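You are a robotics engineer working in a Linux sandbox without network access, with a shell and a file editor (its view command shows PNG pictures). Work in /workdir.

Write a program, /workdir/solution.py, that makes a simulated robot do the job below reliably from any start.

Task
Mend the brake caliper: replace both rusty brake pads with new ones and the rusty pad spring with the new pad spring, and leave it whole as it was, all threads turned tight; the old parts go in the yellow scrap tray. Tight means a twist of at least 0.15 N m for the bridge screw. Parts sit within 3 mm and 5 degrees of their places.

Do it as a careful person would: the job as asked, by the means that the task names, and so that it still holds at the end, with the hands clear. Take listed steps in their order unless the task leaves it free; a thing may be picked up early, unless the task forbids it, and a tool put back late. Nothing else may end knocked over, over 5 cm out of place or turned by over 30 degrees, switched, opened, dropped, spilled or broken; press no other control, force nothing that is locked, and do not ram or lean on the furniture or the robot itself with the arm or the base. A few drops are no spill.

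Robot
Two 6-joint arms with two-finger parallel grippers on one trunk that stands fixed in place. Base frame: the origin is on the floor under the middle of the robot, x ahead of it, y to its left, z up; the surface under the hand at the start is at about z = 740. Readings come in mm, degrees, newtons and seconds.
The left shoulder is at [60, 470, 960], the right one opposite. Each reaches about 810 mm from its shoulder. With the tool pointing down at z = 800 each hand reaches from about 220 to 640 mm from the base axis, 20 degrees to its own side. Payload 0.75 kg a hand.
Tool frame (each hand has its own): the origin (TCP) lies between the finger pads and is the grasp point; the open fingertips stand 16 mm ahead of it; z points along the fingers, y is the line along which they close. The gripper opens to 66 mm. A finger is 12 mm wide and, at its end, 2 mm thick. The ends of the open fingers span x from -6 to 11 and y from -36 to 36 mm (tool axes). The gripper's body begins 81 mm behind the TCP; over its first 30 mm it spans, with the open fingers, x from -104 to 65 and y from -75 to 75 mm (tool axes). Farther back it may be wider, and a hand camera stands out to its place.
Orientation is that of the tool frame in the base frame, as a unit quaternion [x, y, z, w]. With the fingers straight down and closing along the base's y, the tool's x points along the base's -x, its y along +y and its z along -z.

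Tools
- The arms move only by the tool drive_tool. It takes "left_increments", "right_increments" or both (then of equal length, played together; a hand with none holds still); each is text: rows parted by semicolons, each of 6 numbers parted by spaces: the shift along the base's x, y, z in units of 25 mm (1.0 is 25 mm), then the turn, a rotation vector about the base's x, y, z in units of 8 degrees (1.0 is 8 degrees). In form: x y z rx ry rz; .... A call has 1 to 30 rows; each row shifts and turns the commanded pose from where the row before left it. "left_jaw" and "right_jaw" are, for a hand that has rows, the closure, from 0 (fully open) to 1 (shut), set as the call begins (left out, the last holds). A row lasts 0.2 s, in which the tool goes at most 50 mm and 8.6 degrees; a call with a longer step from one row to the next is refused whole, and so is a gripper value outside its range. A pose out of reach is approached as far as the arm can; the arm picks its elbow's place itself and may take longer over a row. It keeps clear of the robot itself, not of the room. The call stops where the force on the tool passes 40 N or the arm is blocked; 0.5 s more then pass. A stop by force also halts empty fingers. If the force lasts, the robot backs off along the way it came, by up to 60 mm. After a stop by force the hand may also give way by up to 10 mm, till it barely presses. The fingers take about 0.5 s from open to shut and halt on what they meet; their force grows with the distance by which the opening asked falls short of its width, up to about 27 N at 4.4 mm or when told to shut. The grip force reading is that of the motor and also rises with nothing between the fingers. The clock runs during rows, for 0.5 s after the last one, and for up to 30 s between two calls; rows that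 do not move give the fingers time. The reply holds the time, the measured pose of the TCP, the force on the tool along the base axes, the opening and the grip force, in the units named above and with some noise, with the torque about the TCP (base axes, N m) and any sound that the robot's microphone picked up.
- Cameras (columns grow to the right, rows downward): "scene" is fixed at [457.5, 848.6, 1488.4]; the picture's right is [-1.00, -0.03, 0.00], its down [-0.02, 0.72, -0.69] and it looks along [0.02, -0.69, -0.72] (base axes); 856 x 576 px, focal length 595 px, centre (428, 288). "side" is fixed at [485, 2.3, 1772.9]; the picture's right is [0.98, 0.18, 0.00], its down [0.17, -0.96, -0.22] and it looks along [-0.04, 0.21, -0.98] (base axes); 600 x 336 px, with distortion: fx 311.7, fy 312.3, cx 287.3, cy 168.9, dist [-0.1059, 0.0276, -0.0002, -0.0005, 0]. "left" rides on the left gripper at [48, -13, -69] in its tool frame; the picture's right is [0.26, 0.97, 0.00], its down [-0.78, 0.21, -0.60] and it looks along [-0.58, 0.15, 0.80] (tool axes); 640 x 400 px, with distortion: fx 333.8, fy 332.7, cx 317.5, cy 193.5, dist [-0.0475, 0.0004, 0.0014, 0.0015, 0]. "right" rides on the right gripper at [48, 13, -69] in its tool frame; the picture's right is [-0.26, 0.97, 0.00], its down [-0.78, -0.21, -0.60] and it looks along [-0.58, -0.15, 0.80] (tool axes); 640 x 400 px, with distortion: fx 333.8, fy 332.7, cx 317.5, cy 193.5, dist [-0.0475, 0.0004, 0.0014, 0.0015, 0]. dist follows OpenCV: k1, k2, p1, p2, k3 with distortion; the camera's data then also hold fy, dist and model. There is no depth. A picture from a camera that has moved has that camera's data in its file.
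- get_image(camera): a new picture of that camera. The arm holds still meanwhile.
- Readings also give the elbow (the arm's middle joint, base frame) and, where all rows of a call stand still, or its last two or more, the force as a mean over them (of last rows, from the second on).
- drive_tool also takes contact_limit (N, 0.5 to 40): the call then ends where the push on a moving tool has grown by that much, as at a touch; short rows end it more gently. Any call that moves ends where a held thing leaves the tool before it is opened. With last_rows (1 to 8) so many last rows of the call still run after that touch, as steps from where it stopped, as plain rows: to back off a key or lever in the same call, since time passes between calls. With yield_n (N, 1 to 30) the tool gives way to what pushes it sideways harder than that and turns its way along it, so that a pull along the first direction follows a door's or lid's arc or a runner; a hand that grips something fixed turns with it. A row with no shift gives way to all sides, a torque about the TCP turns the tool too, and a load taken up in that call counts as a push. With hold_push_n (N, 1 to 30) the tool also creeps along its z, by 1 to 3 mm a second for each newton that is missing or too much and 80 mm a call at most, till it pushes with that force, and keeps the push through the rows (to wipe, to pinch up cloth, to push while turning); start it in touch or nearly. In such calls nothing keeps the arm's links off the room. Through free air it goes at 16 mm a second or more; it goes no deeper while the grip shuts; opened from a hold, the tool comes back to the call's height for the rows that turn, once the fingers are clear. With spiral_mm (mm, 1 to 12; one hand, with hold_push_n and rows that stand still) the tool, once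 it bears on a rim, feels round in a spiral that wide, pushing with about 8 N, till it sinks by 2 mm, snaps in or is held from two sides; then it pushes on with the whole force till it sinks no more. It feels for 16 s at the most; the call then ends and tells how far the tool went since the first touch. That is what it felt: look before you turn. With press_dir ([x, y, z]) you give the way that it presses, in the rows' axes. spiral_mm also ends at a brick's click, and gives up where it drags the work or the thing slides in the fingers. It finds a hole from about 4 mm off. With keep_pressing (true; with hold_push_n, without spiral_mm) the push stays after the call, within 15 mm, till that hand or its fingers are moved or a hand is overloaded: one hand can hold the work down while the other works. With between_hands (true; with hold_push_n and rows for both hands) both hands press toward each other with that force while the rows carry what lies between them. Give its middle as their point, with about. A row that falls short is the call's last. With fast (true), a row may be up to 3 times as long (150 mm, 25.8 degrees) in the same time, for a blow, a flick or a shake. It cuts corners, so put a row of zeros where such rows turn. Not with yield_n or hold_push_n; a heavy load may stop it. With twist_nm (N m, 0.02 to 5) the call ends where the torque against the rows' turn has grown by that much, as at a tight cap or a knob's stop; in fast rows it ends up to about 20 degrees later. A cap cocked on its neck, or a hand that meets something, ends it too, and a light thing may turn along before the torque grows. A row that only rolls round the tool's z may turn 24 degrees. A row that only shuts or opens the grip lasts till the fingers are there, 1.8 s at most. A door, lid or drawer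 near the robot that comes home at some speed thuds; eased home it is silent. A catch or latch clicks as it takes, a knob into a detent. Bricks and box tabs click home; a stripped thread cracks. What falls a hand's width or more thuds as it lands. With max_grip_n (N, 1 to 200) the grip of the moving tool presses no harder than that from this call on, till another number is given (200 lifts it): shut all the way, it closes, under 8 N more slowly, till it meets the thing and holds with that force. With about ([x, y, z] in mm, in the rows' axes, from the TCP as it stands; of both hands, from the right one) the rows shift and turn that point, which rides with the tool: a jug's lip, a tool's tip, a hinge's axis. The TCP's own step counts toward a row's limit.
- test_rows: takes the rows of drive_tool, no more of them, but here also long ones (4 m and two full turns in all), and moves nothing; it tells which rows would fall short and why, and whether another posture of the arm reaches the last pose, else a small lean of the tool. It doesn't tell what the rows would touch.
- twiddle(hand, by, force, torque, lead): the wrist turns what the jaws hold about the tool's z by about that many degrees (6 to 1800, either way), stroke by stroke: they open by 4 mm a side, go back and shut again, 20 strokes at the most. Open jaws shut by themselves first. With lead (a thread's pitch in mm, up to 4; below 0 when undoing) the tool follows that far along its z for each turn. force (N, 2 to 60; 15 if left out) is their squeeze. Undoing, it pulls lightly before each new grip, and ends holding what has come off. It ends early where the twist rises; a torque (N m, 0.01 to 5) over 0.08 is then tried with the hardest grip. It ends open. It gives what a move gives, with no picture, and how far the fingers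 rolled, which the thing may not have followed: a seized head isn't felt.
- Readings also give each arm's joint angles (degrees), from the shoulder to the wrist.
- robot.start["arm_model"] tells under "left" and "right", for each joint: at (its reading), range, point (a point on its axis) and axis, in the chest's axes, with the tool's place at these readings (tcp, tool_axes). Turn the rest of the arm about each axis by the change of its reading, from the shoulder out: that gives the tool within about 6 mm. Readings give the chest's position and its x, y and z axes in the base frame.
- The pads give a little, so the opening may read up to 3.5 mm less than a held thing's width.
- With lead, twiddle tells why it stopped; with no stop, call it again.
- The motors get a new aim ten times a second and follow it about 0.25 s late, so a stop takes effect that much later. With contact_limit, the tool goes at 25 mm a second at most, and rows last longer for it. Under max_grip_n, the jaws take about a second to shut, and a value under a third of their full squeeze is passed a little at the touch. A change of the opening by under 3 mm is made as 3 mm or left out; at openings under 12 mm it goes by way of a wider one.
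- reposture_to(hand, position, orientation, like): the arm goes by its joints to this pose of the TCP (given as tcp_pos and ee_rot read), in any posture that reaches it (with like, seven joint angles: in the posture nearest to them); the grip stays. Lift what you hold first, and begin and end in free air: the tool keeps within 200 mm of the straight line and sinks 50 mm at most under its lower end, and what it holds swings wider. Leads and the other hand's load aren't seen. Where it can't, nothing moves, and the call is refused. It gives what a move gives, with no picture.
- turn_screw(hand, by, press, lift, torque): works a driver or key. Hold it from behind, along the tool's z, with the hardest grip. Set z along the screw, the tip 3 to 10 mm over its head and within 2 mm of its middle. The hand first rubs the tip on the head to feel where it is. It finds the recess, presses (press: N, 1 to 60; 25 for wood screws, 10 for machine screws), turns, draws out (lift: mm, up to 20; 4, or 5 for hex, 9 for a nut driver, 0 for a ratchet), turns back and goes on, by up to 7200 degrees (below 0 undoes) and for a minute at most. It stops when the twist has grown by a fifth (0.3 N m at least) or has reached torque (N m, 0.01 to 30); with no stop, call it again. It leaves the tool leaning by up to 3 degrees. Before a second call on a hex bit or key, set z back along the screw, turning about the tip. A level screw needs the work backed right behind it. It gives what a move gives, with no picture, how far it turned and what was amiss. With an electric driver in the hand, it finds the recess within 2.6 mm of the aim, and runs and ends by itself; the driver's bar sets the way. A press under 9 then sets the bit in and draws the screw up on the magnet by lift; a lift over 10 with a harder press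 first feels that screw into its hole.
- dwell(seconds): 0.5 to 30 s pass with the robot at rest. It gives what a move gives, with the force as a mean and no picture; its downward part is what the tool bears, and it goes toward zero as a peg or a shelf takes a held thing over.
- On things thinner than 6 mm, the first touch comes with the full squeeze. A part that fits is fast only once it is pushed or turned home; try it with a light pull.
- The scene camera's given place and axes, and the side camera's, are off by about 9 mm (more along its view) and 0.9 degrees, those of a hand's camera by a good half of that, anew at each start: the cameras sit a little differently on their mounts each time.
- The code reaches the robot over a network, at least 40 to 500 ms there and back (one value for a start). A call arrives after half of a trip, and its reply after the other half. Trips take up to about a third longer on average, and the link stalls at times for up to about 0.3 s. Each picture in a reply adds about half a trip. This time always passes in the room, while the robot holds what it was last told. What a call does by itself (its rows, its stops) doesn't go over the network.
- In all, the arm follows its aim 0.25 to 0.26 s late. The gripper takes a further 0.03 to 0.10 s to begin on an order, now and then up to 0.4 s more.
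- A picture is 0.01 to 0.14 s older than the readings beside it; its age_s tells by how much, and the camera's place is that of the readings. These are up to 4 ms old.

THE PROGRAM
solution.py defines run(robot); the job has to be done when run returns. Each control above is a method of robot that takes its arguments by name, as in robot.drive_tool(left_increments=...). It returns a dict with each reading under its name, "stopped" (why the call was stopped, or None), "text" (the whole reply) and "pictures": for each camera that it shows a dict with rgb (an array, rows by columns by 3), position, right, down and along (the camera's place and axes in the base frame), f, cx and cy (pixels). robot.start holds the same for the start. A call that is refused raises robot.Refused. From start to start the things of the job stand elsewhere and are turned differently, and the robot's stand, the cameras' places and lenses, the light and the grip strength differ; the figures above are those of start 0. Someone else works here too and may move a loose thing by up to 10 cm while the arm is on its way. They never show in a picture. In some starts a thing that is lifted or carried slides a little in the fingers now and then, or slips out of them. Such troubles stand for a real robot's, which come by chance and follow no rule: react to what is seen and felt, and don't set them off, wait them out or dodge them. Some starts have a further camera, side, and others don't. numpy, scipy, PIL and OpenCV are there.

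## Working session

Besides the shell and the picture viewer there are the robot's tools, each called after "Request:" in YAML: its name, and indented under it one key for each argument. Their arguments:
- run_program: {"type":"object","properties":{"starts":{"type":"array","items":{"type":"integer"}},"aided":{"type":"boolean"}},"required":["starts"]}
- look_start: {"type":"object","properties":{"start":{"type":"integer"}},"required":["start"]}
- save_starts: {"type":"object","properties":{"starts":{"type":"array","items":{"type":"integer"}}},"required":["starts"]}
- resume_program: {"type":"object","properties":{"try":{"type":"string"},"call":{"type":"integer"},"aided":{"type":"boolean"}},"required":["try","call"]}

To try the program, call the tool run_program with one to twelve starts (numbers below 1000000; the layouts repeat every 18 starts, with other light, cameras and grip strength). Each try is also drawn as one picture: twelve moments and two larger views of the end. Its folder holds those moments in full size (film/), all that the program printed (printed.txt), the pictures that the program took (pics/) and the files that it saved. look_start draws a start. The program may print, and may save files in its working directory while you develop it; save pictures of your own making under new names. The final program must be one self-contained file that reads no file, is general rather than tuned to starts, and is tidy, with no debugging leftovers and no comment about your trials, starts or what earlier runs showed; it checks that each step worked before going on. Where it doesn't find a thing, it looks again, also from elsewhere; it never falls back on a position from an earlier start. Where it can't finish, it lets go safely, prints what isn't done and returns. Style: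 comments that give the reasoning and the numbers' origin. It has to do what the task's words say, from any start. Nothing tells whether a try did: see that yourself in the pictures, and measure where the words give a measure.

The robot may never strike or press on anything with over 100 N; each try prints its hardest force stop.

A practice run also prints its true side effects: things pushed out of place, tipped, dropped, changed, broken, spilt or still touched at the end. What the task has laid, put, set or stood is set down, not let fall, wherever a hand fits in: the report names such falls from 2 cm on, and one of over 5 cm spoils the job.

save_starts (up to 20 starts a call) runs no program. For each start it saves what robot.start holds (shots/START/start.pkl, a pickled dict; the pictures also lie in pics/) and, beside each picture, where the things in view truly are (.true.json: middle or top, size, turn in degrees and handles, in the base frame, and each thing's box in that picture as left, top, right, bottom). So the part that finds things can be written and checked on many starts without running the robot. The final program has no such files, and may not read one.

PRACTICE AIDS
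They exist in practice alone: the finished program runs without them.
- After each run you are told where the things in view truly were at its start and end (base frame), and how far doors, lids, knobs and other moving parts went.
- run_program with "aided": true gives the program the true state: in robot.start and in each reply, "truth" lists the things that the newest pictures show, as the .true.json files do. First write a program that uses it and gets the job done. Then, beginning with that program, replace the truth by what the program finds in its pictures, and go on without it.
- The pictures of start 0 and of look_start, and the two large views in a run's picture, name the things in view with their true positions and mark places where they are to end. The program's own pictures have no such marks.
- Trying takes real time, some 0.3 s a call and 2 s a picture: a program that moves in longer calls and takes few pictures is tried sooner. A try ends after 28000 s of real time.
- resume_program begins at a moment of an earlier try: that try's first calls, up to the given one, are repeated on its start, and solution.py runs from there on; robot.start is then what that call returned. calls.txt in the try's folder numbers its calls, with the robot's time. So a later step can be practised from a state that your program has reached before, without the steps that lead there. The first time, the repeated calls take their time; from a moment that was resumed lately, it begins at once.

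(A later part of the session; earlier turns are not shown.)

View /workdir/v/wv.png

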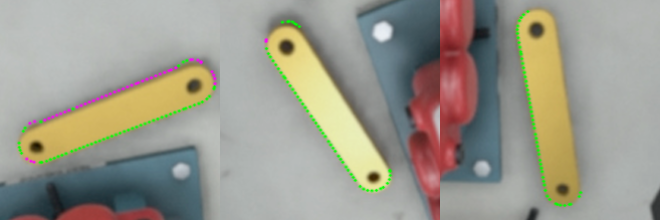

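```bash
cd /workdir && wc -l src/*.py && cat src/h_hand.py
```

```text
   114 src/a_geom.py
    93 src/b_shape.py
   146 src/c_parts.py
   407 src/d_see.py
   253 src/e_arm.py
   135 src/f_cell.py
   273 src/g_move.py
   391 src/h_hand.py
   194 src/i_screw.py
   456 src/j_job.py
  2462 total


# ---------------------------------------------------------------------------------------------
# Picking parts up and setting them down.
# ---------------------------------------------------------------------------------------------

# The tool's pose in the part's axes, the opening it reads, the opening to come with, and an added
# cost if the grip is a makeshift.
Grip = namedtuple("Grip", "pose width opening extra")


def pinches(point, axis, width, play, extra=0., slant=0):
    """Grips from above that close along an axis at a point of a part, at every lean about it.

    A fingertip that leans, or slants to the other one's side, reaches lower with one corner, so
    it grips higher."""
    grips = []
    for closing in (axis, -axis):
        for lean in range(-45, 46, 5):
            along = turn(closing * lean) @ -EZ
            axes = turn(np.cross(axis, EZ) * slant) @ np.array([np.cross(closing, along), closing, along]).T
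            tips = np.add(point, EZ * (4 * abs(axes[2, 0]) + .4 * (width + play) * abs(axes[2, 1])))
            grips.append(Grip(pose(tips - axes @ TIP, axes), width, width + play, extra))
    return grips


def all_round(points, axis, width, play, extra, depths=(5, 3, 1.5, 0, -1), step=10):
    """Grips along an axis that come from any side; the farther past a point they reach, the better."""
    grips = []
    for along in turn(np.outer(range(0, 360, step), axis)) @ np.roll(axis, 1):
        for closing in (axis, -axis):
            axes = np.array([np.cross(closing, along), closing, along]).T
            grips += [Grip(pose(point + depth * along - axes @ TIP, axes), width, width + play,
                           extra + (depths[0] - depth) / 3) for point in points for depth in depths]
    return grips


def blindness(place, grips):
    """A cost for grips that lean so far to the camera's side that it sees a part only edge-on."""
    low = -np.array([place[2, :3] @ grip.pose[:3, 0] for grip in grips])
    return np.where(low < .73, 10 * (low - .5).clip(0), np.inf)


def stance(shape, rotation):
    """The shape on the bench in this attitude."""
    return pose((0, 0, BENCH - (shape.corners @ rotation[2]).min()), rotation)


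class Part(Thing):
    """A thing to be carried. `draw` is how far it has to rise to be out of the caliper.

    `makeshifts` are grips good enough to fetch it out of a corner or to set it up after a fall.
    `tilts` are turns in which it may be put down if upright cannot be done, with their cost."""

    def __init__(self, name, shape, paint, period, draw, grips, makeshifts, tilts=()):
        self.stances = [(stance(shape, rotation), cost) for rotation, cost in ((np.eye(3), 0), *tilts)]
        super().__init__(name, shape, paint, resting(self.stances[0][0][2, 3] - BENCH, period))
        self.grips, self.makeshifts, self.draw = grips, makeshifts, draw
        self.flats = [rest for rest, _ in self.stances if max(abs(rest[2, :3])) > .999]     # the stable ones
        self.niches = []        # bases, and poses in them, that hold it closely
        self.dropped = False    # whether it has been lifted and not set down since

    def admits(self, grip):
        """Whether the open hand gets to a grip without touching the part itself."""
        hand, points = hand_shape(round(grip.opening)), carry(inv(grip.pose), self.shape.spots[::2])
        return all(hand.clearance(points + EZ * back).min() > 1 for back in (0, 12, 30))


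def held_doubt(local, mm, degrees, twist=.4):
    """The doubt about a held part: between flat fingers it can slide and swing, but hardly twist."""
    to_part = np.kron(np.eye(2), local[:3, :3].T) @ lever(local[:3, 3] - TIP)
    return to_part @ spread((mm, .25, mm), (twist, degrees, twist)) @ to_part.T


class Handler(Mover):
    RELAY = 5.      # what setting a part down on the way and gripping it anew counts, in strain

    def strains(self, grips, places, lift):
        """For each arm, place and grip: the worst strain of coming, gripping and lifting."""
        tools = places[:, None] @ np.array([grip.pose for grip in grips])
        worst = [np.max([arm.strain(tools), arm.strain(raised(tools, lift)), arm.strain(backed(tools, 40))], axis=0)
                 for arm in self.arms]
        return np.array(worst) + [grip.extra for grip in grips]

    def clear(self, part, place, grip, others=None, berth=0.):
        """Whether there is room for the hand to come and to shut; a makeshift grip does with half the margin."""
        others = self.scenery(without=self.riders(part)) if others is None else others
        return all(self.room(backed(place @ grip.pose, back), gap, others, 3.5 if grip.extra else 7, berth) > 0
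                   for back, gap in ((0, grip.opening), (40, grip.opening), (20, grip.opening), (0, grip.width)))

    def clear_of_bench(self, part, rest, grip, drop=.5):
        return self.clear(part, shifted(rest, (450, 0, drop)), grip, [])

    def taking(self, part, grips):
        """For each arm and grip, the cost of taking the part from where it is."""
        here = part.place()
        costs = self.strains(grips, here[None], self.lift_of(part)) + blindness(here, grips)
        costs[..., [not (np.isfinite(costs[..., g]).any() and self.clear(part, here, grip))
                    for g, grip in enumerate(grips)]] = np.inf
        return costs

    def any_grips(self, part):
        """Whatever grips work where the part lies, the best one from each side."""
        grips, here, chosen = [*part.grips, *part.makeshifts], part.place(), {}
        costs = self.strains(grips, here[None], self.lift_of(part)).min(0)[0] + blindness(here, grips)
        for grip in (grips[g] for g in np.argsort(costs)[:np.isfinite(costs).sum()]):
            side = tuple(grip.pose[:3, :3].round(1).ravel())
            if side not in chosen and len(chosen) < 60 and part.admits(grip) and self.clear(part, here, grip):
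                chosen[side] = grip
        return list(chosen.values())

    def righting_grips(self, part, rest):
        """For a part lying on the bench: a few grips by which it can be set up, leaning least."""
        grips, ups = part.makeshifts, [up for up, _ in part.stances if up[2, 2] > .1]
        drops = -(np.array([rest, *ups])[:, None] @ np.array([grip.pose for grip in grips]))[..., 2, 2]
        leans = np.degrees(np.arccos(drops.clip(-1, 1)))
        costs = ((leans[0] ** 2 + leans[1:] ** 2) / 500 + [grip.extra for grip in grips] + blindness(rest, grips)
                 + np.where((leans[0] < 55) & (leans[1:] < 65), 0, np.inf))
        chosen = {}
        for u, g in zip(*np.unravel_index(np.argsort(costs, axis=None)[:np.isfinite(costs).sum()], costs.shape)):
            side, grip = tuple(grips[g].pose[:3, :3].round(1).ravel()), grips[g]
            if len(chosen) < 4 and side not in chosen and all(
                    self.clear_of_bench(part, each, grip) for each in (rest, ups[u])) and part.admits(grip):
                chosen[side] = grip
        return list(chosen.values())

    def bench_places(self, part, rest=None):
        """Poses on bare bench that leave 20 mm free all round the part, upright unless told.

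        Farther out than x = 570 the arms aim badly."""
        rest = part.rests[0] if rest is None else rest
        xs, ys = np.arange(240, 700, 5.), np.arange(-540, 540, 5.)
        ground = lattice(xs, ys, [BENCH]).reshape(-1, 3)
        others = self.scenery(without=self.riders(part))
        free = np.min([self.gaps(ground + EZ * height, others) - height for height in (2, 14)], axis=0) > -.1
        for snag in self.snags:
            free &= norm((ground - snag)[:, :2], axis=1) > 50
        places = np.array([pose((x, y, 0), rot_z(yaw)) for x in range(320, 571, 25)
                           for y in range(-450, 451, 25) for yaw in range(0, 360, 20)]) @ rest
        points = places[:, :2, :3] @ part.shape.spots[::10].T + places[:, :2, 3:]
        cells = np.int32((points[:, 0] - xs[0]) / 5), np.int32((points[:, 1] - ys[0]) / 5)
        for usable in (free & self.bare(ground), free):
            margin = 5 * cv2.distanceTransform(np.uint8(usable).reshape(len(xs), -1), cv2.DIST_L2, 3)
            fitting = margin[cells].min(1) > 20
            if fitting.sum() > 100:
                break
        return places[fitting]

    def plan(self, part, places, lift, care=1., extra=0.):
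        """The cost of bringing a part to one of these places, and the arm and grip to begin with.

        The last item is None, or a pose on the bench where the part has to be gripped anew."""
        here, grips, rest = part.place(), part.grips, None
        if here[2, 2] < .9 and places[:, 2, 2].min() < .9:     # it lies on its side, and may stay so
            grips, rest = self.any_grips(part) or grips, max(part.flats, key=lambda flat: flat[2, :3] @ here[2, :3])
        take = self.taking(part, grips)
        leave = care * self.strains(grips, places, lift) + np.reshape(extra, (-1, 1))
        direct, index = cheapest(take + leave, lambda a, p, g: self.clear(part, places[p], grips[g]))
        best = (direct, self.arms[index[0]], grips[index[2]], None) if index else (np.inf, None, None, None)
        if direct > self.RELAY + 1 and np.isfinite(take).any():
            finish = np.array([[cheapest(row[:, g], lambda p: self.clear(part, places[p], grip), 4)[0]
                                for g, grip in enumerate(grips)] for row in leave])
            spots = self.bench_places(part, rest)
            between = self.strains(grips, spots, 25) / 2
            legs = take + between, between + finish[:, None]
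            way = norm(spots[:, :3, 3] - here[:3, 3], axis=1) + norm(spots[:, :3, 3] - places[0, :3, 3], axis=1)
            totals = sum(leg.min((0, 2)) for leg in legs) + way / 600 + self.RELAY

            # These totals leave out whether the hand has room, so they only bound the cost from below.
            for s in np.argsort(totals)[:80]:
                if totals[s] >= best[0] - .3:
                    break
                (first, index), (second, _) = (
                    cheapest(leg[:, s], lambda a, g: self.clear(part, spots[s], grips[g]), 12) for leg in legs)
                total = first + second + way[s] / 600 + self.RELAY
                if total < best[0]:
                    best = total, self.arms[index[0]], grips[index[1]], spots[s]
        return best

    def plan_aside(self, part, grips, take, drop=.5):
        """The arm, grip and place by which a part best gets onto the bench near the caliper.

        A part that cannot be set upright yet is laid where a next grip can do that."""
        best = np.inf, None, None, None
        for rest, cost in part.stances:
            costs = take + [cost if self.clear_of_bench(part, rest, grip, drop) else np.inf for grip in grips]
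            if costs.min() >= best[0]:
                continue
            places = self.bench_places(part, rest)
            extra = sum(norm(places[:, :3, 3] - thing.place()[:3, 3], axis=1) for thing in (part, self.caliper)) / 200
            onward = self.righting_grips(part, rest) if rest[2, 2] < .1 else None
            if onward == []:
                continue
            if onward:
                strains = self.strains(onward, places, 65).min(0)
                extra += strains.min(1) / 2

            @lru_cache(maxsize=None)
            def goes_on(p, berth):
                return not onward or self.clear(part, raised(places[p], .5), onward[strains[p].argmin()], berth=berth)

            costs = costs + self.strains(grips, places, 25) / 2 + extra[:, None]
            # A tilted part gives way as it lands, and then the hand sinks up to 16 mm lower than planned.
            for berth, risk in ((16, 0), (6, 4)):
                total, index = cheapest(costs + risk, lambda a, p, g: goes_on(p, berth / 2) and self.clear(
                    part, raised(places[p], drop), grips[g], berth=berth), 2000)
                if index:
                    break
            if total < best[0]:
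                best = total, self.arms[index[0]], grips[index[2]], places[index[1]]
        if np.isinf(best[0]):
            raise Trouble("no hand can put the %s on the bench" % part.name)
        return best[1:]

    def best_place(self, arm, places, lift, extra=0.):
        """Of these places, the one that suits the grip the hand has; the last 3 mm the part may drop."""
        part = arm.held
        costs = self.strains([arm.grip], places, lift)[self.arms.index(arm), :, 0] + extra
        _, index = cheapest(costs, lambda p: self.clear(part, raised(places[p], 3), arm.grip))
        if index is None:
            raise Trouble("the %s cannot be put in its place from this grip" % part.name)
        return places[index]

    def put_aside(self, arm):
        """Sets the held part on the bench. If it has to be left tilted, it topples and is looked for anew."""
        part, take = arm.held, np.array([[[0 if each is arm else np.inf]] for each in self.arms])
        try:
            _, _, place = self.plan_aside(part, [arm.grip], take, 5)
        except Trouble:
            # It has swung too far in the fingers, so it is put down as it hangs from an upright hand.
            rest = stance(part.shape, DOWN @ arm.grip.pose[:3, :3].T)
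            places = self.bench_places(part, raised(rest, max(0, BENCH - carry(rest @ arm.grip.pose, TIP)[2])))
            place = self.best_place(arm, places, 25, norm(places[:, :3, 3] - part.place()[:3, 3], axis=1) / 200)
        self.set_down(arm, None, place)
        if max(abs(place[2, :3])) < .999:
            self.forget(part)

    def bring_out(self, part):
        """Fetches a part out of a corner, or sets it up after a fall."""
        grips = self.any_grips(part)
        if not grips:
            raise Lost(part, "lies where no hand gets at it")
        take = self.taking(part, grips)
        try:
            arm, grip, _ = self.plan_aside(part, grips, take)
        except Trouble:
            a, _, g = np.unravel_index(take.argmin(), take.shape)
            arm, grip = self.arms[a], grips[g]
        self.pick(arm, part, grip)
        self.put_aside(arm)

    def lift_of(self, part):
        """How far a part has to rise to be free: the rack's slots are 16 mm deep, and a part that
        lies on its side may swing down."""
        return (part.draw if part.base is self.caliper else 30) + 35 * min(1, 1 - part.place()[2, 2])

    def sees(self, arm, part, ends=0.):
        """Corrects the belief from where the hand is now. Returns whether the part shows there."""
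        picture = self.snap(arm)
        if part.base:
            self.learn(picture, arm, part.base)
        return self.learn(picture, arm, part, count=20, ends=ends)

    def pick(self, arm, part, grip):
        def tool(back=0):
            return backed(part.place() @ grip.pose, back)

        def check():
            # Someone may have moved it meanwhile, unless it is in the caliper.
            if not self.sees(arm, part) and part.base is not self.caliper:
                raise Lost(part, "is not where it was")

        self.use(arm)
        arm.open_to(grip.opening)
        if arm.joints_for(tool(90)) is not None:
            self.travel(arm, tool(90))
            self.sees(arm, part)
        self.travel(arm, tool(40))
        check()
        for _ in range(3):
            if not arm.approach(tool(16), 6, 1.2, 2):
                arm.glide(tool(50))
                raise Lost(part, "is not as free as it seemed")
            check()
            arm.approach(tool(), 3, 1.5, 1, tries=2)
            if norm(arm.miss(tool())[:3]) < 3.5:    # else a finger has come down on top of something
                break
        arm.shut()
        if not -2.2 < arm.gap - grip.width < (.6 * (grip.opening - grip.width) if grip.extra else 3):
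            arm.open_to(grip.opening)
            arm.glide(backed(arm.place(), 40))
            raise Lost(part, "was not between the fingers")
        # Shutting centres the part and squares it to the fingers; in their plane it stays put.
        nominal, lift, crooked = inv(grip.pose), self.lift_of(part), grip.extra > 0
        part.doubted, part.dropped = False, True
        rest = part.base, part.on(part.base) if part.base else part.place()
        local = motion(change_between(nominal, part.on(arm), TIP) * (1, 0, 1, 0, 1, 0), TIP) @ nominal
        self.put(part, arm, local, held_doubt(local, 1, 1.2 + 3 * crooked, .4 + 3 * crooked))
        arm.held, arm.grip, gripped = part, grip._replace(pose=inv(local), extra=1), arm.place()
        # A pad may cant and wedge in its slot; lifting in stages keeps the pull under about 20 N.
        for height in np.linspace(0, lift, int(lift / 40) + 2)[1:]:
            stopped = arm.glide(raised(gripped, height), 4) or arm.miss(raised(gripped, height))[2] > 20
            if stopped:
                break
        else:
            arm.settle(raised(gripped, lift), 4, 4, tries=3)
        if stopped or arm.miss(raised(gripped, lift))[2] > 6:
            arm.lower(gripped)
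            self.release(arm, *rest, spread(1.5, 2))
            raise Stuck("the %s does not come free" % part.name)
        self.check_hold(arm)

    def check_hold(self, arm, over=None):
        """Makes sure the part is still held, and sees how it sits now; it creeps in any grip."""
        part = arm.held
        if arm.gap < arm.grip.width / 2:
            raise Lost(part, "slipped out of the fingers")
        picture = self.snap(arm)
        if over:
            self.learn(picture, arm, over)
        self.widen(part, held_doubt(part.on(arm), 1, 1, .2))
        if not self.learn(picture, arm, part, count=15, share=.7):
            self.refit(picture, arm)
        arm.grip = arm.grip._replace(pose=inv(part.on(arm)))
        return picture

    def refit(self, picture, arm):
        """Finds the held part after it has slid, or swung about the line between the fingertips."""
        part, tool = arm.held, arm.place()
        others, trials, least = self.scenery(arm, self.riders(part)), [], 20
        axes, was = np.kron(np.eye(2), tool[:3, :3]), part.on(arm)
        for swing, slide, twist in ((0, 3.5, .5), (0, 12, .5), *((angle, 3.5, 5) for angle in range(-90, 91, 15))):
            result = fit(picture, arm.camera(), [(part.shape, tool @ turned(was, EY * swing, TIP))], others,
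                         axes @ spread((slide, .5, 3.5), (twist, 7, twist)) @ axes.T, carry(tool, TIP), search=True)
            if result.good(least, .6, .3):
                trials.append((result.share - 5 / result.count - abs(swing) / 900, twist,
                               inv(tool) @ result.step @ tool @ turned(was, EY * swing, TIP)))
                if result.good(40, .8):
                    break
            if twist < 1:   # steel mirrors what is near it, so a poor fit alone does not prove a swing
                least = max(least, .8 * result.count)
        if trials:
            _, twist, local = max(trials, key=lambda trial: trial[0])
            self.put(part, arm, local, held_doubt(local, 1, 1.5, min(twist, 1.5)))
            self.learn(picture, arm, part, count=15)

    def carrying(self, arm, place):
        """The tool's pose that brings the held part to a place."""
        return place @ inv(arm.held.on(arm))

    def release(self, arm, base, local, doubt):
        part, arm.held = arm.held, None
        part.dropped = False
        self.put(part, base, local, doubt)
        arm.follow([arm.joints])    # takes the push off, lest the hand jump as it opens
        arm.open_to(arm.grip.opening)
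        arm.glide(backed(arm.place(), 20), 4)
        arm.glide(backed(arm.place(), 20), 6)

    def bring_over(self, arm, place, height):
        """Carries the held part to a height over a place, or by as much higher as it may swing down."""
        part, tool = arm.held, self.carrying(arm, raised(place, height))
        droop = carry(raised(place, height), part.shape.corners)[:, 2].min() - carry(tool, swung(arm, tool))[:, 2].min()
        higher = raised(tool, max(droop, 0))
        self.travel(arm, tool if arm.joints_for(higher) is None else higher)

    def set_down(self, arm, base, local):
        """Stands the held part on the bench or on a base, feeling for the surface."""
        def place():
            return base.place() @ local if base else local

        def tool(height):
            return self.carrying(arm, raised(place(), height))

        grip = arm.grip
        self.bring_over(arm, place(), 25)
        self.check_hold(arm, base)
        if angle_between(grip.pose[:3, 2], arm.grip.pose[:3, 2]) > 8:
            self.best_place(arm, place()[None], 25)     # it has swung; is there still room for the hand?
        wary = len(self.snags) < 4
        if arm.approach(tool(10), 4, 3, 2.5, tries=3) or not wary:
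            for depth in (4, 8, 12, 16):
                arm.glide(tool(-depth), 2.5, touching=True)
                if -arm.miss(tool(-depth))[2] > 3.5:
                    break
        if wary and -arm.miss(tool(0))[2] > 7:
            self.snags.append(place()[:3, 3])
            arm.rise(40)
            raise Trouble("the %s met something above its place" % arm.held.name)
        reached = level(arm.held.on(base) if base else arm.held.place(), [local])
        self.release(arm, base, reached, upright_doubt(reached, 2, 2))
```

```bash
cd /workdir && cat src/j_job.py
```

```text
# ---------------------------------------------------------------------------------------------
# The job.
# ---------------------------------------------------------------------------------------------

def make_pad(name, plate):
    # The tab is 4.7 thick and stands 12 mm over the deck; the fingertips stop 2.5 mm above that.
    grips = pinches((-4.65, 0, 22.5), EX, 4.5, 10)
    # A pad that lies flat can be stood up by the edges of its tab, or only moved by its body.
    makeshifts = [*all_round([(-4.65, 0, 21), (-4.65, 0, 24)], EY, 27.5, 12, 1),
                  *all_round([(-4.65, 0, 26)], EX, 4.5, 10, 1),
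                  *all_round([(0, y, z) for y in (-30, 0, 30) for z in (-22, 3)], EX, 13.5, 12, 2),
                  *all_round([(x, y, -9) for x in (-3, 3) for y in (-25, 25)], EZ, 45.4, 12, 3)]
    return Part(name, pad_shape(plate), plate, 360, 64, grips, makeshifts,
                [(rot_y(90), 25), (rot_y(-90), 30)])


def make_spring(name, paint):
    # By the sides of its hump; across its ends only if it cannot be reached otherwise.
    grips = pinches((0, 0, 3.5), EY, 20, 10) + pinches((0, 0, 4), EX, 37.3, 10, 4)
    # A skew grip turns the spring square to the fingers as they shut.
    makeshifts = [grip for axis, width, skews in ((EY, 20, (0, 15, -15, 28, -28, 40, -40)), (EX, 37.3, (0, 20, -20)))
                  for skew in skews for slant in (-16, -8, 0, 8, 16) for along in ((-10, 0, 10) if width == 20 else (0,))
                  for grip in pinches(rot_z(90) @ axis * along + EZ * 3, rot_z(skew) @ axis, width,
                                      12 + (skew / 11) ** 2, 1 + abs(skew) / 10 + (slant / 7) ** 2 + width // 30, slant)]
    makeshifts += [*all_round([(0, -9, 6), (0, 9, 6)], EX, 37.3, 10, 2),
                   *all_round([(x, 0, z) for x in (-12, 12) for z in (8, 11)], EY, 18.5, 12, 2),
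                   *all_round([(0, -29, .4), (0, 29, .4)], EX, 37.3, 10, 3, (8, 5), 15)]
    # From its back it is taken by one wing and turned until it stands on the other, past upright;
    # let go, it tips over the right way up.
    tilts = [(rot_x(side * angle), angle / 3) for angle in (25, 45, 60, 67, 74) for side in (1, -1)]
    return Part(name, spring_shape(paint), paint, 180, 28, grips, makeshifts, [*tilts, (rot_x(180), 50)])


def make_bridge():
    return Part("bridge", bridge_shape(), YELLOW, 180, 30, pinches((0, 0, 9.5), EX, 25.2, 7),
                all_round([(0, y, 12) for y in (-25, 0, 25)], EX, 25.2, 10, 1))


PAD_SEATS = [pose((side * PAD_SEAT, 0, PAD_HEIGHT), rot_z(90 + 90 * side)) for side in (-1, 1)]
SPRING_SEATS = [pose((0, 0, SPRING_SEAT), rot_z(yaw)) for yaw in (0, 180)]
BRIDGE_SEATS = [pose((0, 0, DECK), rot_z(yaw)) for yaw in (0, 180)]
RACK_SLOTS = [pose((x, 0, 36)) for x in (-27, 27)]
SCREW_SEATS = [pose((0, side * SCREW_SPAN, HEAD_SEAT)) for side in (1, -1)]


class Job(Handler):
    def __init__(self, robot):
        self.caliper = Thing("caliper", caliper_shape(), RED, resting(0, 180))
        self.rack = Thing("rack", rack_shape(), BLUE, resting(0, 180))
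        self.key = Thing("hex key", key_shape(), GREEN, resting(0, 360))
        self.tray = Thing("scrap tray", tray_shape(), YELLOW, resting(0, 180))
        self.bridge = make_bridge()
        self.screws = [Thing(which + " screw", screw_shape()) for which in ("first", "second")]
        self.old_pads = [make_pad("rusty pad", RUST) for _ in range(2)]
        self.new_pads = [make_pad("new pad", BLUE) for _ in range(2)]
        self.old_spring, self.new_spring = make_spring("rusty spring", RUST), make_spring("new spring", STEEL)
        self.unsure, self.bridge_stuck, self.retakes = [], False, 6
        for parts, seats in (([self.bridge], BRIDGE_SEATS), ([self.old_spring, self.new_spring], SPRING_SEATS),
                             (self.old_pads + self.new_pads, PAD_SEATS)):
            for part in parts:
                part.niches += [(self.caliper, seat) for seat in seats]
        for pad in self.new_pads:
            pad.niches += [(self.rack, slot @ pose(rotation=rot_z(yaw))) for slot in RACK_SLOTS for yaw in (0, 180)]
        super().__init__(robot, [self.caliper, self.rack, self.key, self.tray, self.bridge, *self.screws,
                                 *self.old_pads, *self.new_pads, self.old_spring, self.new_spring])

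    def steps(self):
        first, second = self.screws
        return [("find the parts", self.survey),
                ("undo the first screw", lambda: Spinner(self, first).undo()),
                ("undo the second screw", lambda: Spinner(self, second).undo()),
                ("take off the bridge", self.remove_bridge),
                ("scrap the rusty spring", lambda: self.scrap(self.old_spring)),
                ("scrap the first rusty pad", lambda: self.scrap(self.old_pads[0])),
                ("scrap the second rusty pad", lambda: self.scrap(self.old_pads[1])),
                ("fit the first new pad", lambda: self.fit_pad(1)),
                ("fit the second new pad", lambda: self.fit_pad(2)),
                ("fit the new spring", self.fit_spring),
                ("put the bridge back", self.fit_bridge),
                ("drop the first screw into its hole", lambda: Spinner(self, first).centre()),
                ("drop the second screw into its hole", lambda: Spinner(self, second).centre()),
                ("tighten the first screw", lambda: self.tighten(first)),
                ("tighten the second screw", lambda: self.tighten(second))]

    def attempt(self, step):
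        """Runs a step. After a mishap it frees the hand and begins that step again."""
        for tries_left in range(15, -1, -1):
            try:
                self.free_hand()
                return step()
            except Trouble as trouble:
                if isinstance(trouble, Lost):
                    self.forget(trouble.thing)
                if not tries_left:
                    raise
                print("  %s; trying again" % trouble)

    def free_hand(self):
        """Sets down what the hand holds, or draws it back from what it is at."""
        arm = self.busy
        if arm and arm.held:
            self.check_hold(arm)
            self.put_aside(arm)
        elif arm and self.room(arm.place(), arm.gap, self.scenery()) < 5:
            arm.open_to(max(arm.gap, 20))
            arm.glide(backed(arm.place(), 30), 5)

    def let_down(self):
        """The last resort for a held part: straight down onto whatever is below, and let go."""
        arm = self.busy
        if arm and arm.held:
            for _ in range(25):
                if arm.lower(raised(arm.place(), -12), 6, presses=(2,)) > 6:
                    break
            self.release(arm, None, arm.held.place(), spread(5, 5))

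    def withdraw(self):
        """Leaves the hands empty and clear of the work, however the job has ended."""
        for action in (self.free_hand, self.let_down, lambda: self.use(None)):
            try:
                action()
            except Trouble as trouble:
                print("  %s" % trouble)

    def need(self, thing):
        """Looks for a thing unless its place is known."""
        fallen = isinstance(thing, Part) and thing.last is not None
        if not (thing.known() or (fallen and self.locate(thing)) or self.find(thing, 6 if fallen else 30)):
            raise Trouble("the %s is nowhere to be seen" % thing.name)

    def locate(self, part):
        """Finds a part that has fallen or been moved, whichever way up and wherever it has come to rest."""
        # Rust on rust shows few edges, so there the search is believed; in the caliper only once,
        # since the grip will tell.
        believed = [self.tray, self.caliper][:2 - part.doubted] if part.paint == RUST else []
        part.doubted = True
        self.widen(self.tray, standing(8, 2))   # it is light, and what falls may shift it
        for point in islice(self.leads(part), 5):
            # What shows in the tray may be other scrap that has toppled, so it is tried last.
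            for place in sorted(self.whereabouts(part, point), key=self.in_tray):
                self.lay(part, place)
                share = sum(self.inspect(part, 190, bearing) for bearing in (-50, 50))
                if share > .8 or (share and self.inspect(part, 190)):
                    return True
                if part.base in believed:
                    self.lay(part, place)
                    return True
                self.put(part, None, None, SURE)
        return False

    def lay(self, part, place):
        """Believes a part at a pose: in or on a fixture that it touches, else on the bench."""
        touched = [base for base in (self.caliper, self.rack)
                   if base.shape.clearance(carry(inv(base.place()) @ place, part.shape.spots)).min() < 3]
        base = self.tray if self.in_tray(place) else touched[0] if touched else None
        flat = level(place, [rest for rest, _ in part.stances])
        if base:
            self.put(part, base, inv(base.place()) @ place, spread(2, 3))
        elif abs(place - flat)[2, 3] < 4 and angle_between(place[2, :3], flat[2, :3]) < 6:
            self.put(part, None, flat, upright_doubt(flat, 2, 2) + spread(.4, 1))
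        else:
            self.put(part, None, place, spread(2, 3))

    def in_tray(self, place):
        return self.tray.known() and (abs(carry(inv(self.tray.place()), place[:3, 3])) < (72, 97, 55)).all()

    def seated(self, part, seats):
        """Whether a part sits within the task's 3 mm and 5 degrees, less what the pictures may err."""
        if part.base is not self.caliper:
            return False
        misses = [change_between(seat, part.on(self.caliper)) for seat in seats]
        return any(norm(miss[:3]) < 2.7 and norm(miss[3:]) < 4.3 for miss in misses)

    def survey(self):
        for arm in self.arms:
            self.learn_fingers(Picture(self.robot.start["pictures"][arm.side]), arm)
        for arm in self.arms:
            self.go(arm, PARKED)
        for part, seat in [(self.bridge, BRIDGE_SEATS[0]), *zip(self.screws, SCREW_SEATS),
                           *zip(self.old_pads, PAD_SEATS), (self.old_spring, SPRING_SEATS[0])]:
            self.put(part, self.caliper, seat, SURE)
        self.need(self.caliper)
        # Views from several sides tell each arm's joint errors apart.
        for arm in sorted(self.arms, key=lambda each: each is not self.busy):
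            seen = [self.inspect(self.caliper, distance, bearing, [arm], [self.bridge])
                    for distance, bearing in ((300, 0), (230, -70), (200, 70), (180, 140), (180, -130))]
            if np.count_nonzero(seen) < 2:
                raise Lost(self.caliper, "does not show to the %s hand" % arm.side)
        for pad, slot in zip(self.new_pads, RACK_SLOTS):
            self.put(pad, self.rack, slot, SURE)
        self.need(self.rack)
        self.sort_out(self.rack, self.new_pads, 200, spread(.4, .4), spread((.7, 1.5, .5), 1))
        # The key is only kept clear of. Its block is as grey as the bench; two holes show which way it runs.
        if self.key.known() or self.find(self.key, tries=8):
            self.sort_out(self.key, [self.key], 270, standing(2, 4), standing(2, 3))
            self.inspect(self.key, 270)
        self.need(self.new_spring)
        self.need(self.tray)
        self.floor = BENCH

    def sort_out(self, fixture, things, distance, play, doubt):
        """Tells which way round things stand that look much alike either way, by which outline fits better."""
        agreed = np.zeros((len(things), 2))
        for bearing in (-60, 60):
            self.inspect(fixture, distance, bearing)
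            arm = self.busy
            picture = self.snap(arm)
            for k, flip in np.ndindex(agreed.shape):
                thing, place = things[k], things[k].place() @ pose(rotation=rot_z(180 * flip))
                agreed[k, flip] += fit(picture, arm.camera(), [(thing.shape, place)], self.scenery(arm, [thing]),
                                       play, place[:3, 3]).count
        for thing, flip in zip(things, agreed.argmax(1)):
            self.put(thing, thing.base, thing.local @ motion(thing.errors) @ pose(rotation=rot_z(180 * flip)), doubt)

    def take(self, part, places, lift, care=1., extra=0.):
        """Gets a part into a hand that can bring it to one of the places, by way of the bench if need be."""
        for _ in range(6):
            self.need(part)
            cost, arm, grip, relay = self.plan(part, places, lift, care, extra)
            if np.isinf(cost):
                self.bring_out(part)
                continue
            self.pick(arm, part, grip)
            if relay is None:
                return arm
            self.set_down(arm, None, relay)
        raise Trouble("no good grip on the " + part.name)

    def remove_bridge(self):
        """The loose screws hang in the bridge and go with it."""
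        self.need(self.bridge)
        if self.bridge_stuck and self.seated(self.bridge, BRIDGE_SEATS):
            # It did not come off before, so a screw may still be in its thread.
            self.seat_screws()
            for screw in self.screws:
                Spinner(self, screw).undo()
        self.bridge_stuck = False
        if self.bridge.base is self.caliper:
            self.hang_screws(SCREW_FREE)
            places = self.bench_places(self.bridge)
            way = norm(places[:, :3, 3] - self.caliper.place()[:3, 3], axis=1) / 200
            # The middle of the bench is the only part that both arms reach; it is kept free.
            extra = way + 3 * (abs(places[:, 1, 3]) < 130)
            try:
                arm = self.take(self.bridge, places, 25, extra=extra)
            except Stuck:
                self.bridge_stuck = True
                raise
            self.hang_screws(0)
            self.set_down(arm, None, self.best_place(arm, places, 25, extra))
        self.hang_screws(9)

    def hang_screws(self, rise):
        for screw, seat in zip(self.screws, SCREW_SEATS):
            self.put(screw, self.bridge, raised(seat, rise - DECK), SURE)

    def tray_places(self, part, strays):
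        """Poses on the tray's floor, 12 mm from its wall, and a cost for each: scrap goes near the wall,
        which leaves room for the rest, and keeps 15 mm from other scrap."""
        spots = np.array([pose((x, y, TRAY_FLOOR - BENCH), rot_z(yaw)) for x in range(-48, 49, 16)
                          for y in range(-72, 73, 18) for yaw in range(0, 360, 20)])
        places = np.concatenate([spots @ flat for flat in part.flats])
        points = np.array([carry(place, part.shape.spots[::8])[:, :2] for place in places])
        inside = (abs(points) < (63, 88)).all((1, 2))
        taken = np.vstack([[1000, 0, 0], *strays, *(carry(other.on(self.tray), other.shape.spots[::3])
                                                    for other in self.things
                                                    if other.base is self.tray and other is not part)])
        crowding = (1 - KDTree(taken[:, :2]).query(points[inside])[0].min(1) / 15).clip(0)
        return self.tray.place() @ places[inside], 30 * crowding + .5 - abs(places[inside, 0, 3]) / 100

    def check_tray(self, picture, arm):
        """From too near for its outline, the tray's paint has to show where it should, or it is looked
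        for anew. Returns points on its floor where scrap lies that has been moved or has toppled."""
        rays = picture.rays(picture.grid.reshape(-1, 2))
        paints = first_hit(arm.camera(), rays, self.scenery(arm))[1].reshape(picture.grid.shape[:2])
        yellow, rusty = picture.paint[[YELLOW, RUST], 2::4, 2::4] > .5
        expected, plain = paints == YELLOW, ~rusty & ~np.isin(paints, (RUST, DIM))
        if (expected & yellow & plain).sum() < .7 * ((expected | yellow) & plain).sum():
            self.forget(self.tray)
            self.need(self.tray)
            return ()
        rays = rays[ndimage.binary_erosion(expected & rusty, iterations=2).ravel()]
        return carry(inv(self.tray.place()), on_plane(arm.camera(), rays, BENCH + TRAY_FLOOR + 3))

    def scrap(self, part):
        self.need(self.tray)
        self.need(part)
        if part.base is self.tray and not part.dropped:
            return
        if not self.inspect(self.tray, 300):
            raise Lost(self.tray, "is not where it was")
        # A held part hides much of the tray, so the empty hand looks into it as well.
        strays = [*self.check_tray(self.snap(self.busy), self.busy),
                  *(carry(inv(self.tray.place()), snag) for snag in self.snags)]
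        places, extra = self.tray_places(part, strays)
        if part.base is self.tray:
            # It fell in, and may lean on the wall or on other scrap: it is laid down like the rest.
            self.retakes -= 1
            if self.retakes < 0 or np.isinf(self.plan(part, places, 50)[0]):
                return self.unsure.append("the %s fell into the tray and was left as it lay" % part.name)
        arm = self.take(part, places, 50, extra=extra)
        place = self.best_place(arm, places, 50, extra)
        self.bring_over(arm, place, 50)
        places, extra = self.tray_places(part, [*strays, *self.check_tray(self.check_hold(arm, self.tray), arm)])
        place = self.best_place(arm, places, 50, extra + norm(places - place, axis=(1, 2)) / 100)
        self.set_down(arm, self.tray, inv(self.tray.place()) @ place)

    def fit_pad(self, count):
        """Sees to it that so many new pads are seated."""
        for pad in self.new_pads:
            self.need(pad)
        pads = [pad for pad in self.new_pads if not self.seated(pad, PAD_SEATS)]
        if len(pads) <= 2 - count:
            return
        places = self.caliper.place() @ np.array(
            [seat for seat in PAD_SEATS if not any(self.seated(pad, [seat]) for pad in self.new_pads)])
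        # A pad that has gone astray comes first; else the pairing that strains the arms least.
        pads.sort(key=lambda pad: (pad.base is not self.caliper, pad.base is self.rack))
        if len(pads) == 2 and pads[0].base is self.rack:
            costs = [sum(self.plan(pad, place[None], pad.draw, 2)[0] for pad, place in zip(order, places))
                     for order in (pads, pads[::-1])]
            pads, places = pads[::1 if costs[0] < costs[1] else -1], places[:1]
        arm = self.take(pads[0], places, pads[0].draw, 2)
        seat = self.hover(arm, places, 70)
        # The window is 2 mm longer than the pad; the slot beside the disc 1.5 mm wider.
        out = EX * np.sign(seat[0, 3])
        self.corner_first(arm, seat, EY, 41, 52, 10, [
            (6, -4.5, -3.5 * out, 1), (-7, -4.5, -3.5 * out, 1), (-7, 4.5, 3 * out, 1), (-10, 5.5, 3 * out, .3),
            (-16, 3.5, 3 * out, 0), (-30, 1, 3 * out, 0), (-48, 0, out, 0)])
        self.seat(arm, seat)

    def fit_spring(self):
        self.need(self.new_spring)
        if self.seated(self.new_spring, SPRING_SEATS):
            return
        places = self.caliper.place() @ np.array(SPRING_SEATS)
        arm = self.take(self.new_spring, places, 28, 2)
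        seat = self.hover(arm, places, 35)
        # It passes between the tabs, 18 mm above its seat, with 1.8 mm to spare on either side.
        self.corner_first(arm, seat, EX, 19, 18, 15, [
            (5, -3.5, ORIGIN, 1), (-5, -3.5, ORIGIN, 1), (-5, 4, ORIGIN, 1), (-9, 3.5, ORIGIN, 0)])
        arm.settle(self.carrying(arm, raised(self.caliper.place() @ seat, 9)), 1, 2)
        self.seat(arm, seat)

    def hover(self, arm, places, height):
        """Brings the held part over the seat that suits its grip, by way of a place from which both
        show well. Returns that seat in the caliper's axes."""
        seat = inv(self.caliper.place()) @ self.best_place(arm, places, height)
        for back in (45, 0):
            tool = backed(self.carrying(arm, raised(self.caliper.place() @ seat, height)), back)
            if arm.joints_for(tool) is not None:
                self.travel(arm, tool)
                self.check_hold(arm, self.caliper)
        self.best_place(arm, self.caliper.place() @ seat[None], height)     # it may have slid on the way
        return seat

    def corner_first(self, arm, seat, along, half, rim, tilt, stages):
        """Enters a close opening with one lower corner, then slides to that end and levels out.

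        The arm's aim scatters by more than the play, but a tilted part has several mm of it.
        Each stage gives that corner's height over the rim, its shift toward its own end, a
        further shift, and the share of the tilt that is left. All is in the caliper's axes."""
        def tool(end, height, shift, aside, tilted):
            corner = seat[:3, 3] + end * half + bottom
            local = turned(seat, np.cross(EZ, end) * tilt * tilted, corner)
            return self.carrying(arm, self.caliper.place() @ shifted(local, end * shift + aside + EZ * (rim + height)))

        bottom = EZ * arm.held.shape.corners[:, 2].min()
        ends = sorted((along, -along), key=lambda each: arm.strain(tool(each, *stages[0])))
        if arm.strain(tool(ends[1], *stages[0])) > 6:
            ends[1] = ends[0]
        for end in (ends[0], ends[0], ends[1]):
            arm.glide(tool(end, *stages[0]), 5)
            arm.settle(tool(end, *stages[0]), 1.2, 2, carry(arm.held.on(arm), bottom))
            self.check_hold(arm, self.caliper)
            lowest = carry(arm.held.on(arm), bottom)
            arm.settle(tool(end, *stages[0]), 1.2, 2, lowest)
            if all(arm.lower(tool(end, *stage), 2.5, lowest, (0, 3)) < 3.5 for stage in stages[1:]):
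                return
            arm.glide(raised(arm.place(), arm.miss(tool(end, *stages[0]))[2] + 10), 4)
            self.check_hold(arm, self.caliper)
        raise Trouble("the %s does not go into the caliper" % arm.held.name)

    def seat(self, arm, seat):
        """Lowers the part until it bears."""
        part = arm.held
        high = arm.lower(self.carrying(arm, self.caliper.place() @ seat), 1)
        if high > 5:
            arm.glide(raised(arm.place(), part.draw), 4)
            raise Trouble("the %s does not reach its seat" % part.name)
        self.leave_in(arm, seat)

    def leave_in(self, arm, seat):
        """Lets the part go, and measures how it sits."""
        part = arm.held
        self.release(arm, self.caliper, seat, spread(1.5, 2.5))
        if not sum([self.sees(arm, part, .3), self.inspect(part, 170, 60, [arm])]):
            raise Lost(part, "does not show in its seat")
        if not self.seated(part, [seat]):
            raise Trouble("the %s sits askew" % part.name)

    def fit_bridge(self):
        self.need(self.bridge)
        if self.seated(self.bridge, BRIDGE_SEATS):
            return self.seat_screws()
        places = self.caliper.place() @ np.array(BRIDGE_SEATS)
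        if not (self.bridge.doubted or self.inspect(self.bridge, 170, 90)):
            raise Lost(self.bridge, "is not where it was")
        arm = self.take(self.bridge, places, 30, 2)
        self.hang_screws(0)
        seat = self.hover(arm, places, 30)

        def tool(height, shift=ORIGIN):
            return self.carrying(arm, shifted(self.caliper.place() @ seat, shift + EZ * height))

        arm.approach(tool(16), 4, .8, 1.5)
        high = arm.lower(tool(0), 1.5, presses=(2, 4))
        # Its hollow feet go over bushes 4 mm high; on top of them it circles until it drops.
        for radius in (1.5, 3, 4.5):
            for angle in range(0, 360, 90):
                if high > 2:
                    arm.follow(arm.path_through([tool(-3, rot_z(angle + more) @ EX * radius)
                                                 for more in (22, 45, 67, 90)]), touching=True)
                    high = -arm.miss(tool(0))[2]
        if high > 2:
            arm.glide(tool(30), 4)
            raise Trouble("the bridge does not sit down")
        self.hang_screws(SCREW_FREE)
        self.leave_in(arm, seat)
        self.seat_screws()

    def seat_screws(self):
        """The bushes hold the bridge to 0.5 mm, and its screws stand loose on their threads."""
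        self.put(self.bridge, self.caliper, BRIDGE_SEATS[0], spread(.5, .5))
        for screw, place in zip(self.screws, SCREW_SEATS):
            self.put(screw, self.caliper, raised(place, SCREW_FREE), spread(.3, 1))

    def tighten(self, screw):
        if not Spinner(self, screw).tighten():
            self.unsure.append("the twist on the %s read too low" % screw.name)


def run(robot):
    job = Job(robot)
    steps = job.steps()
    try:
        while steps:
            print(steps[0][0])
            job.attempt(steps[0][1])
            steps.pop(0)
        print("Not done: %s." % "; ".join(job.unsure) if job.unsure else "The caliper is mended.")
    except Trouble as trouble:
        print("Stopped, since %s. Not done: %s." % (trouble, "; ".join(name for name, _ in steps)))
    job.withdraw()
```

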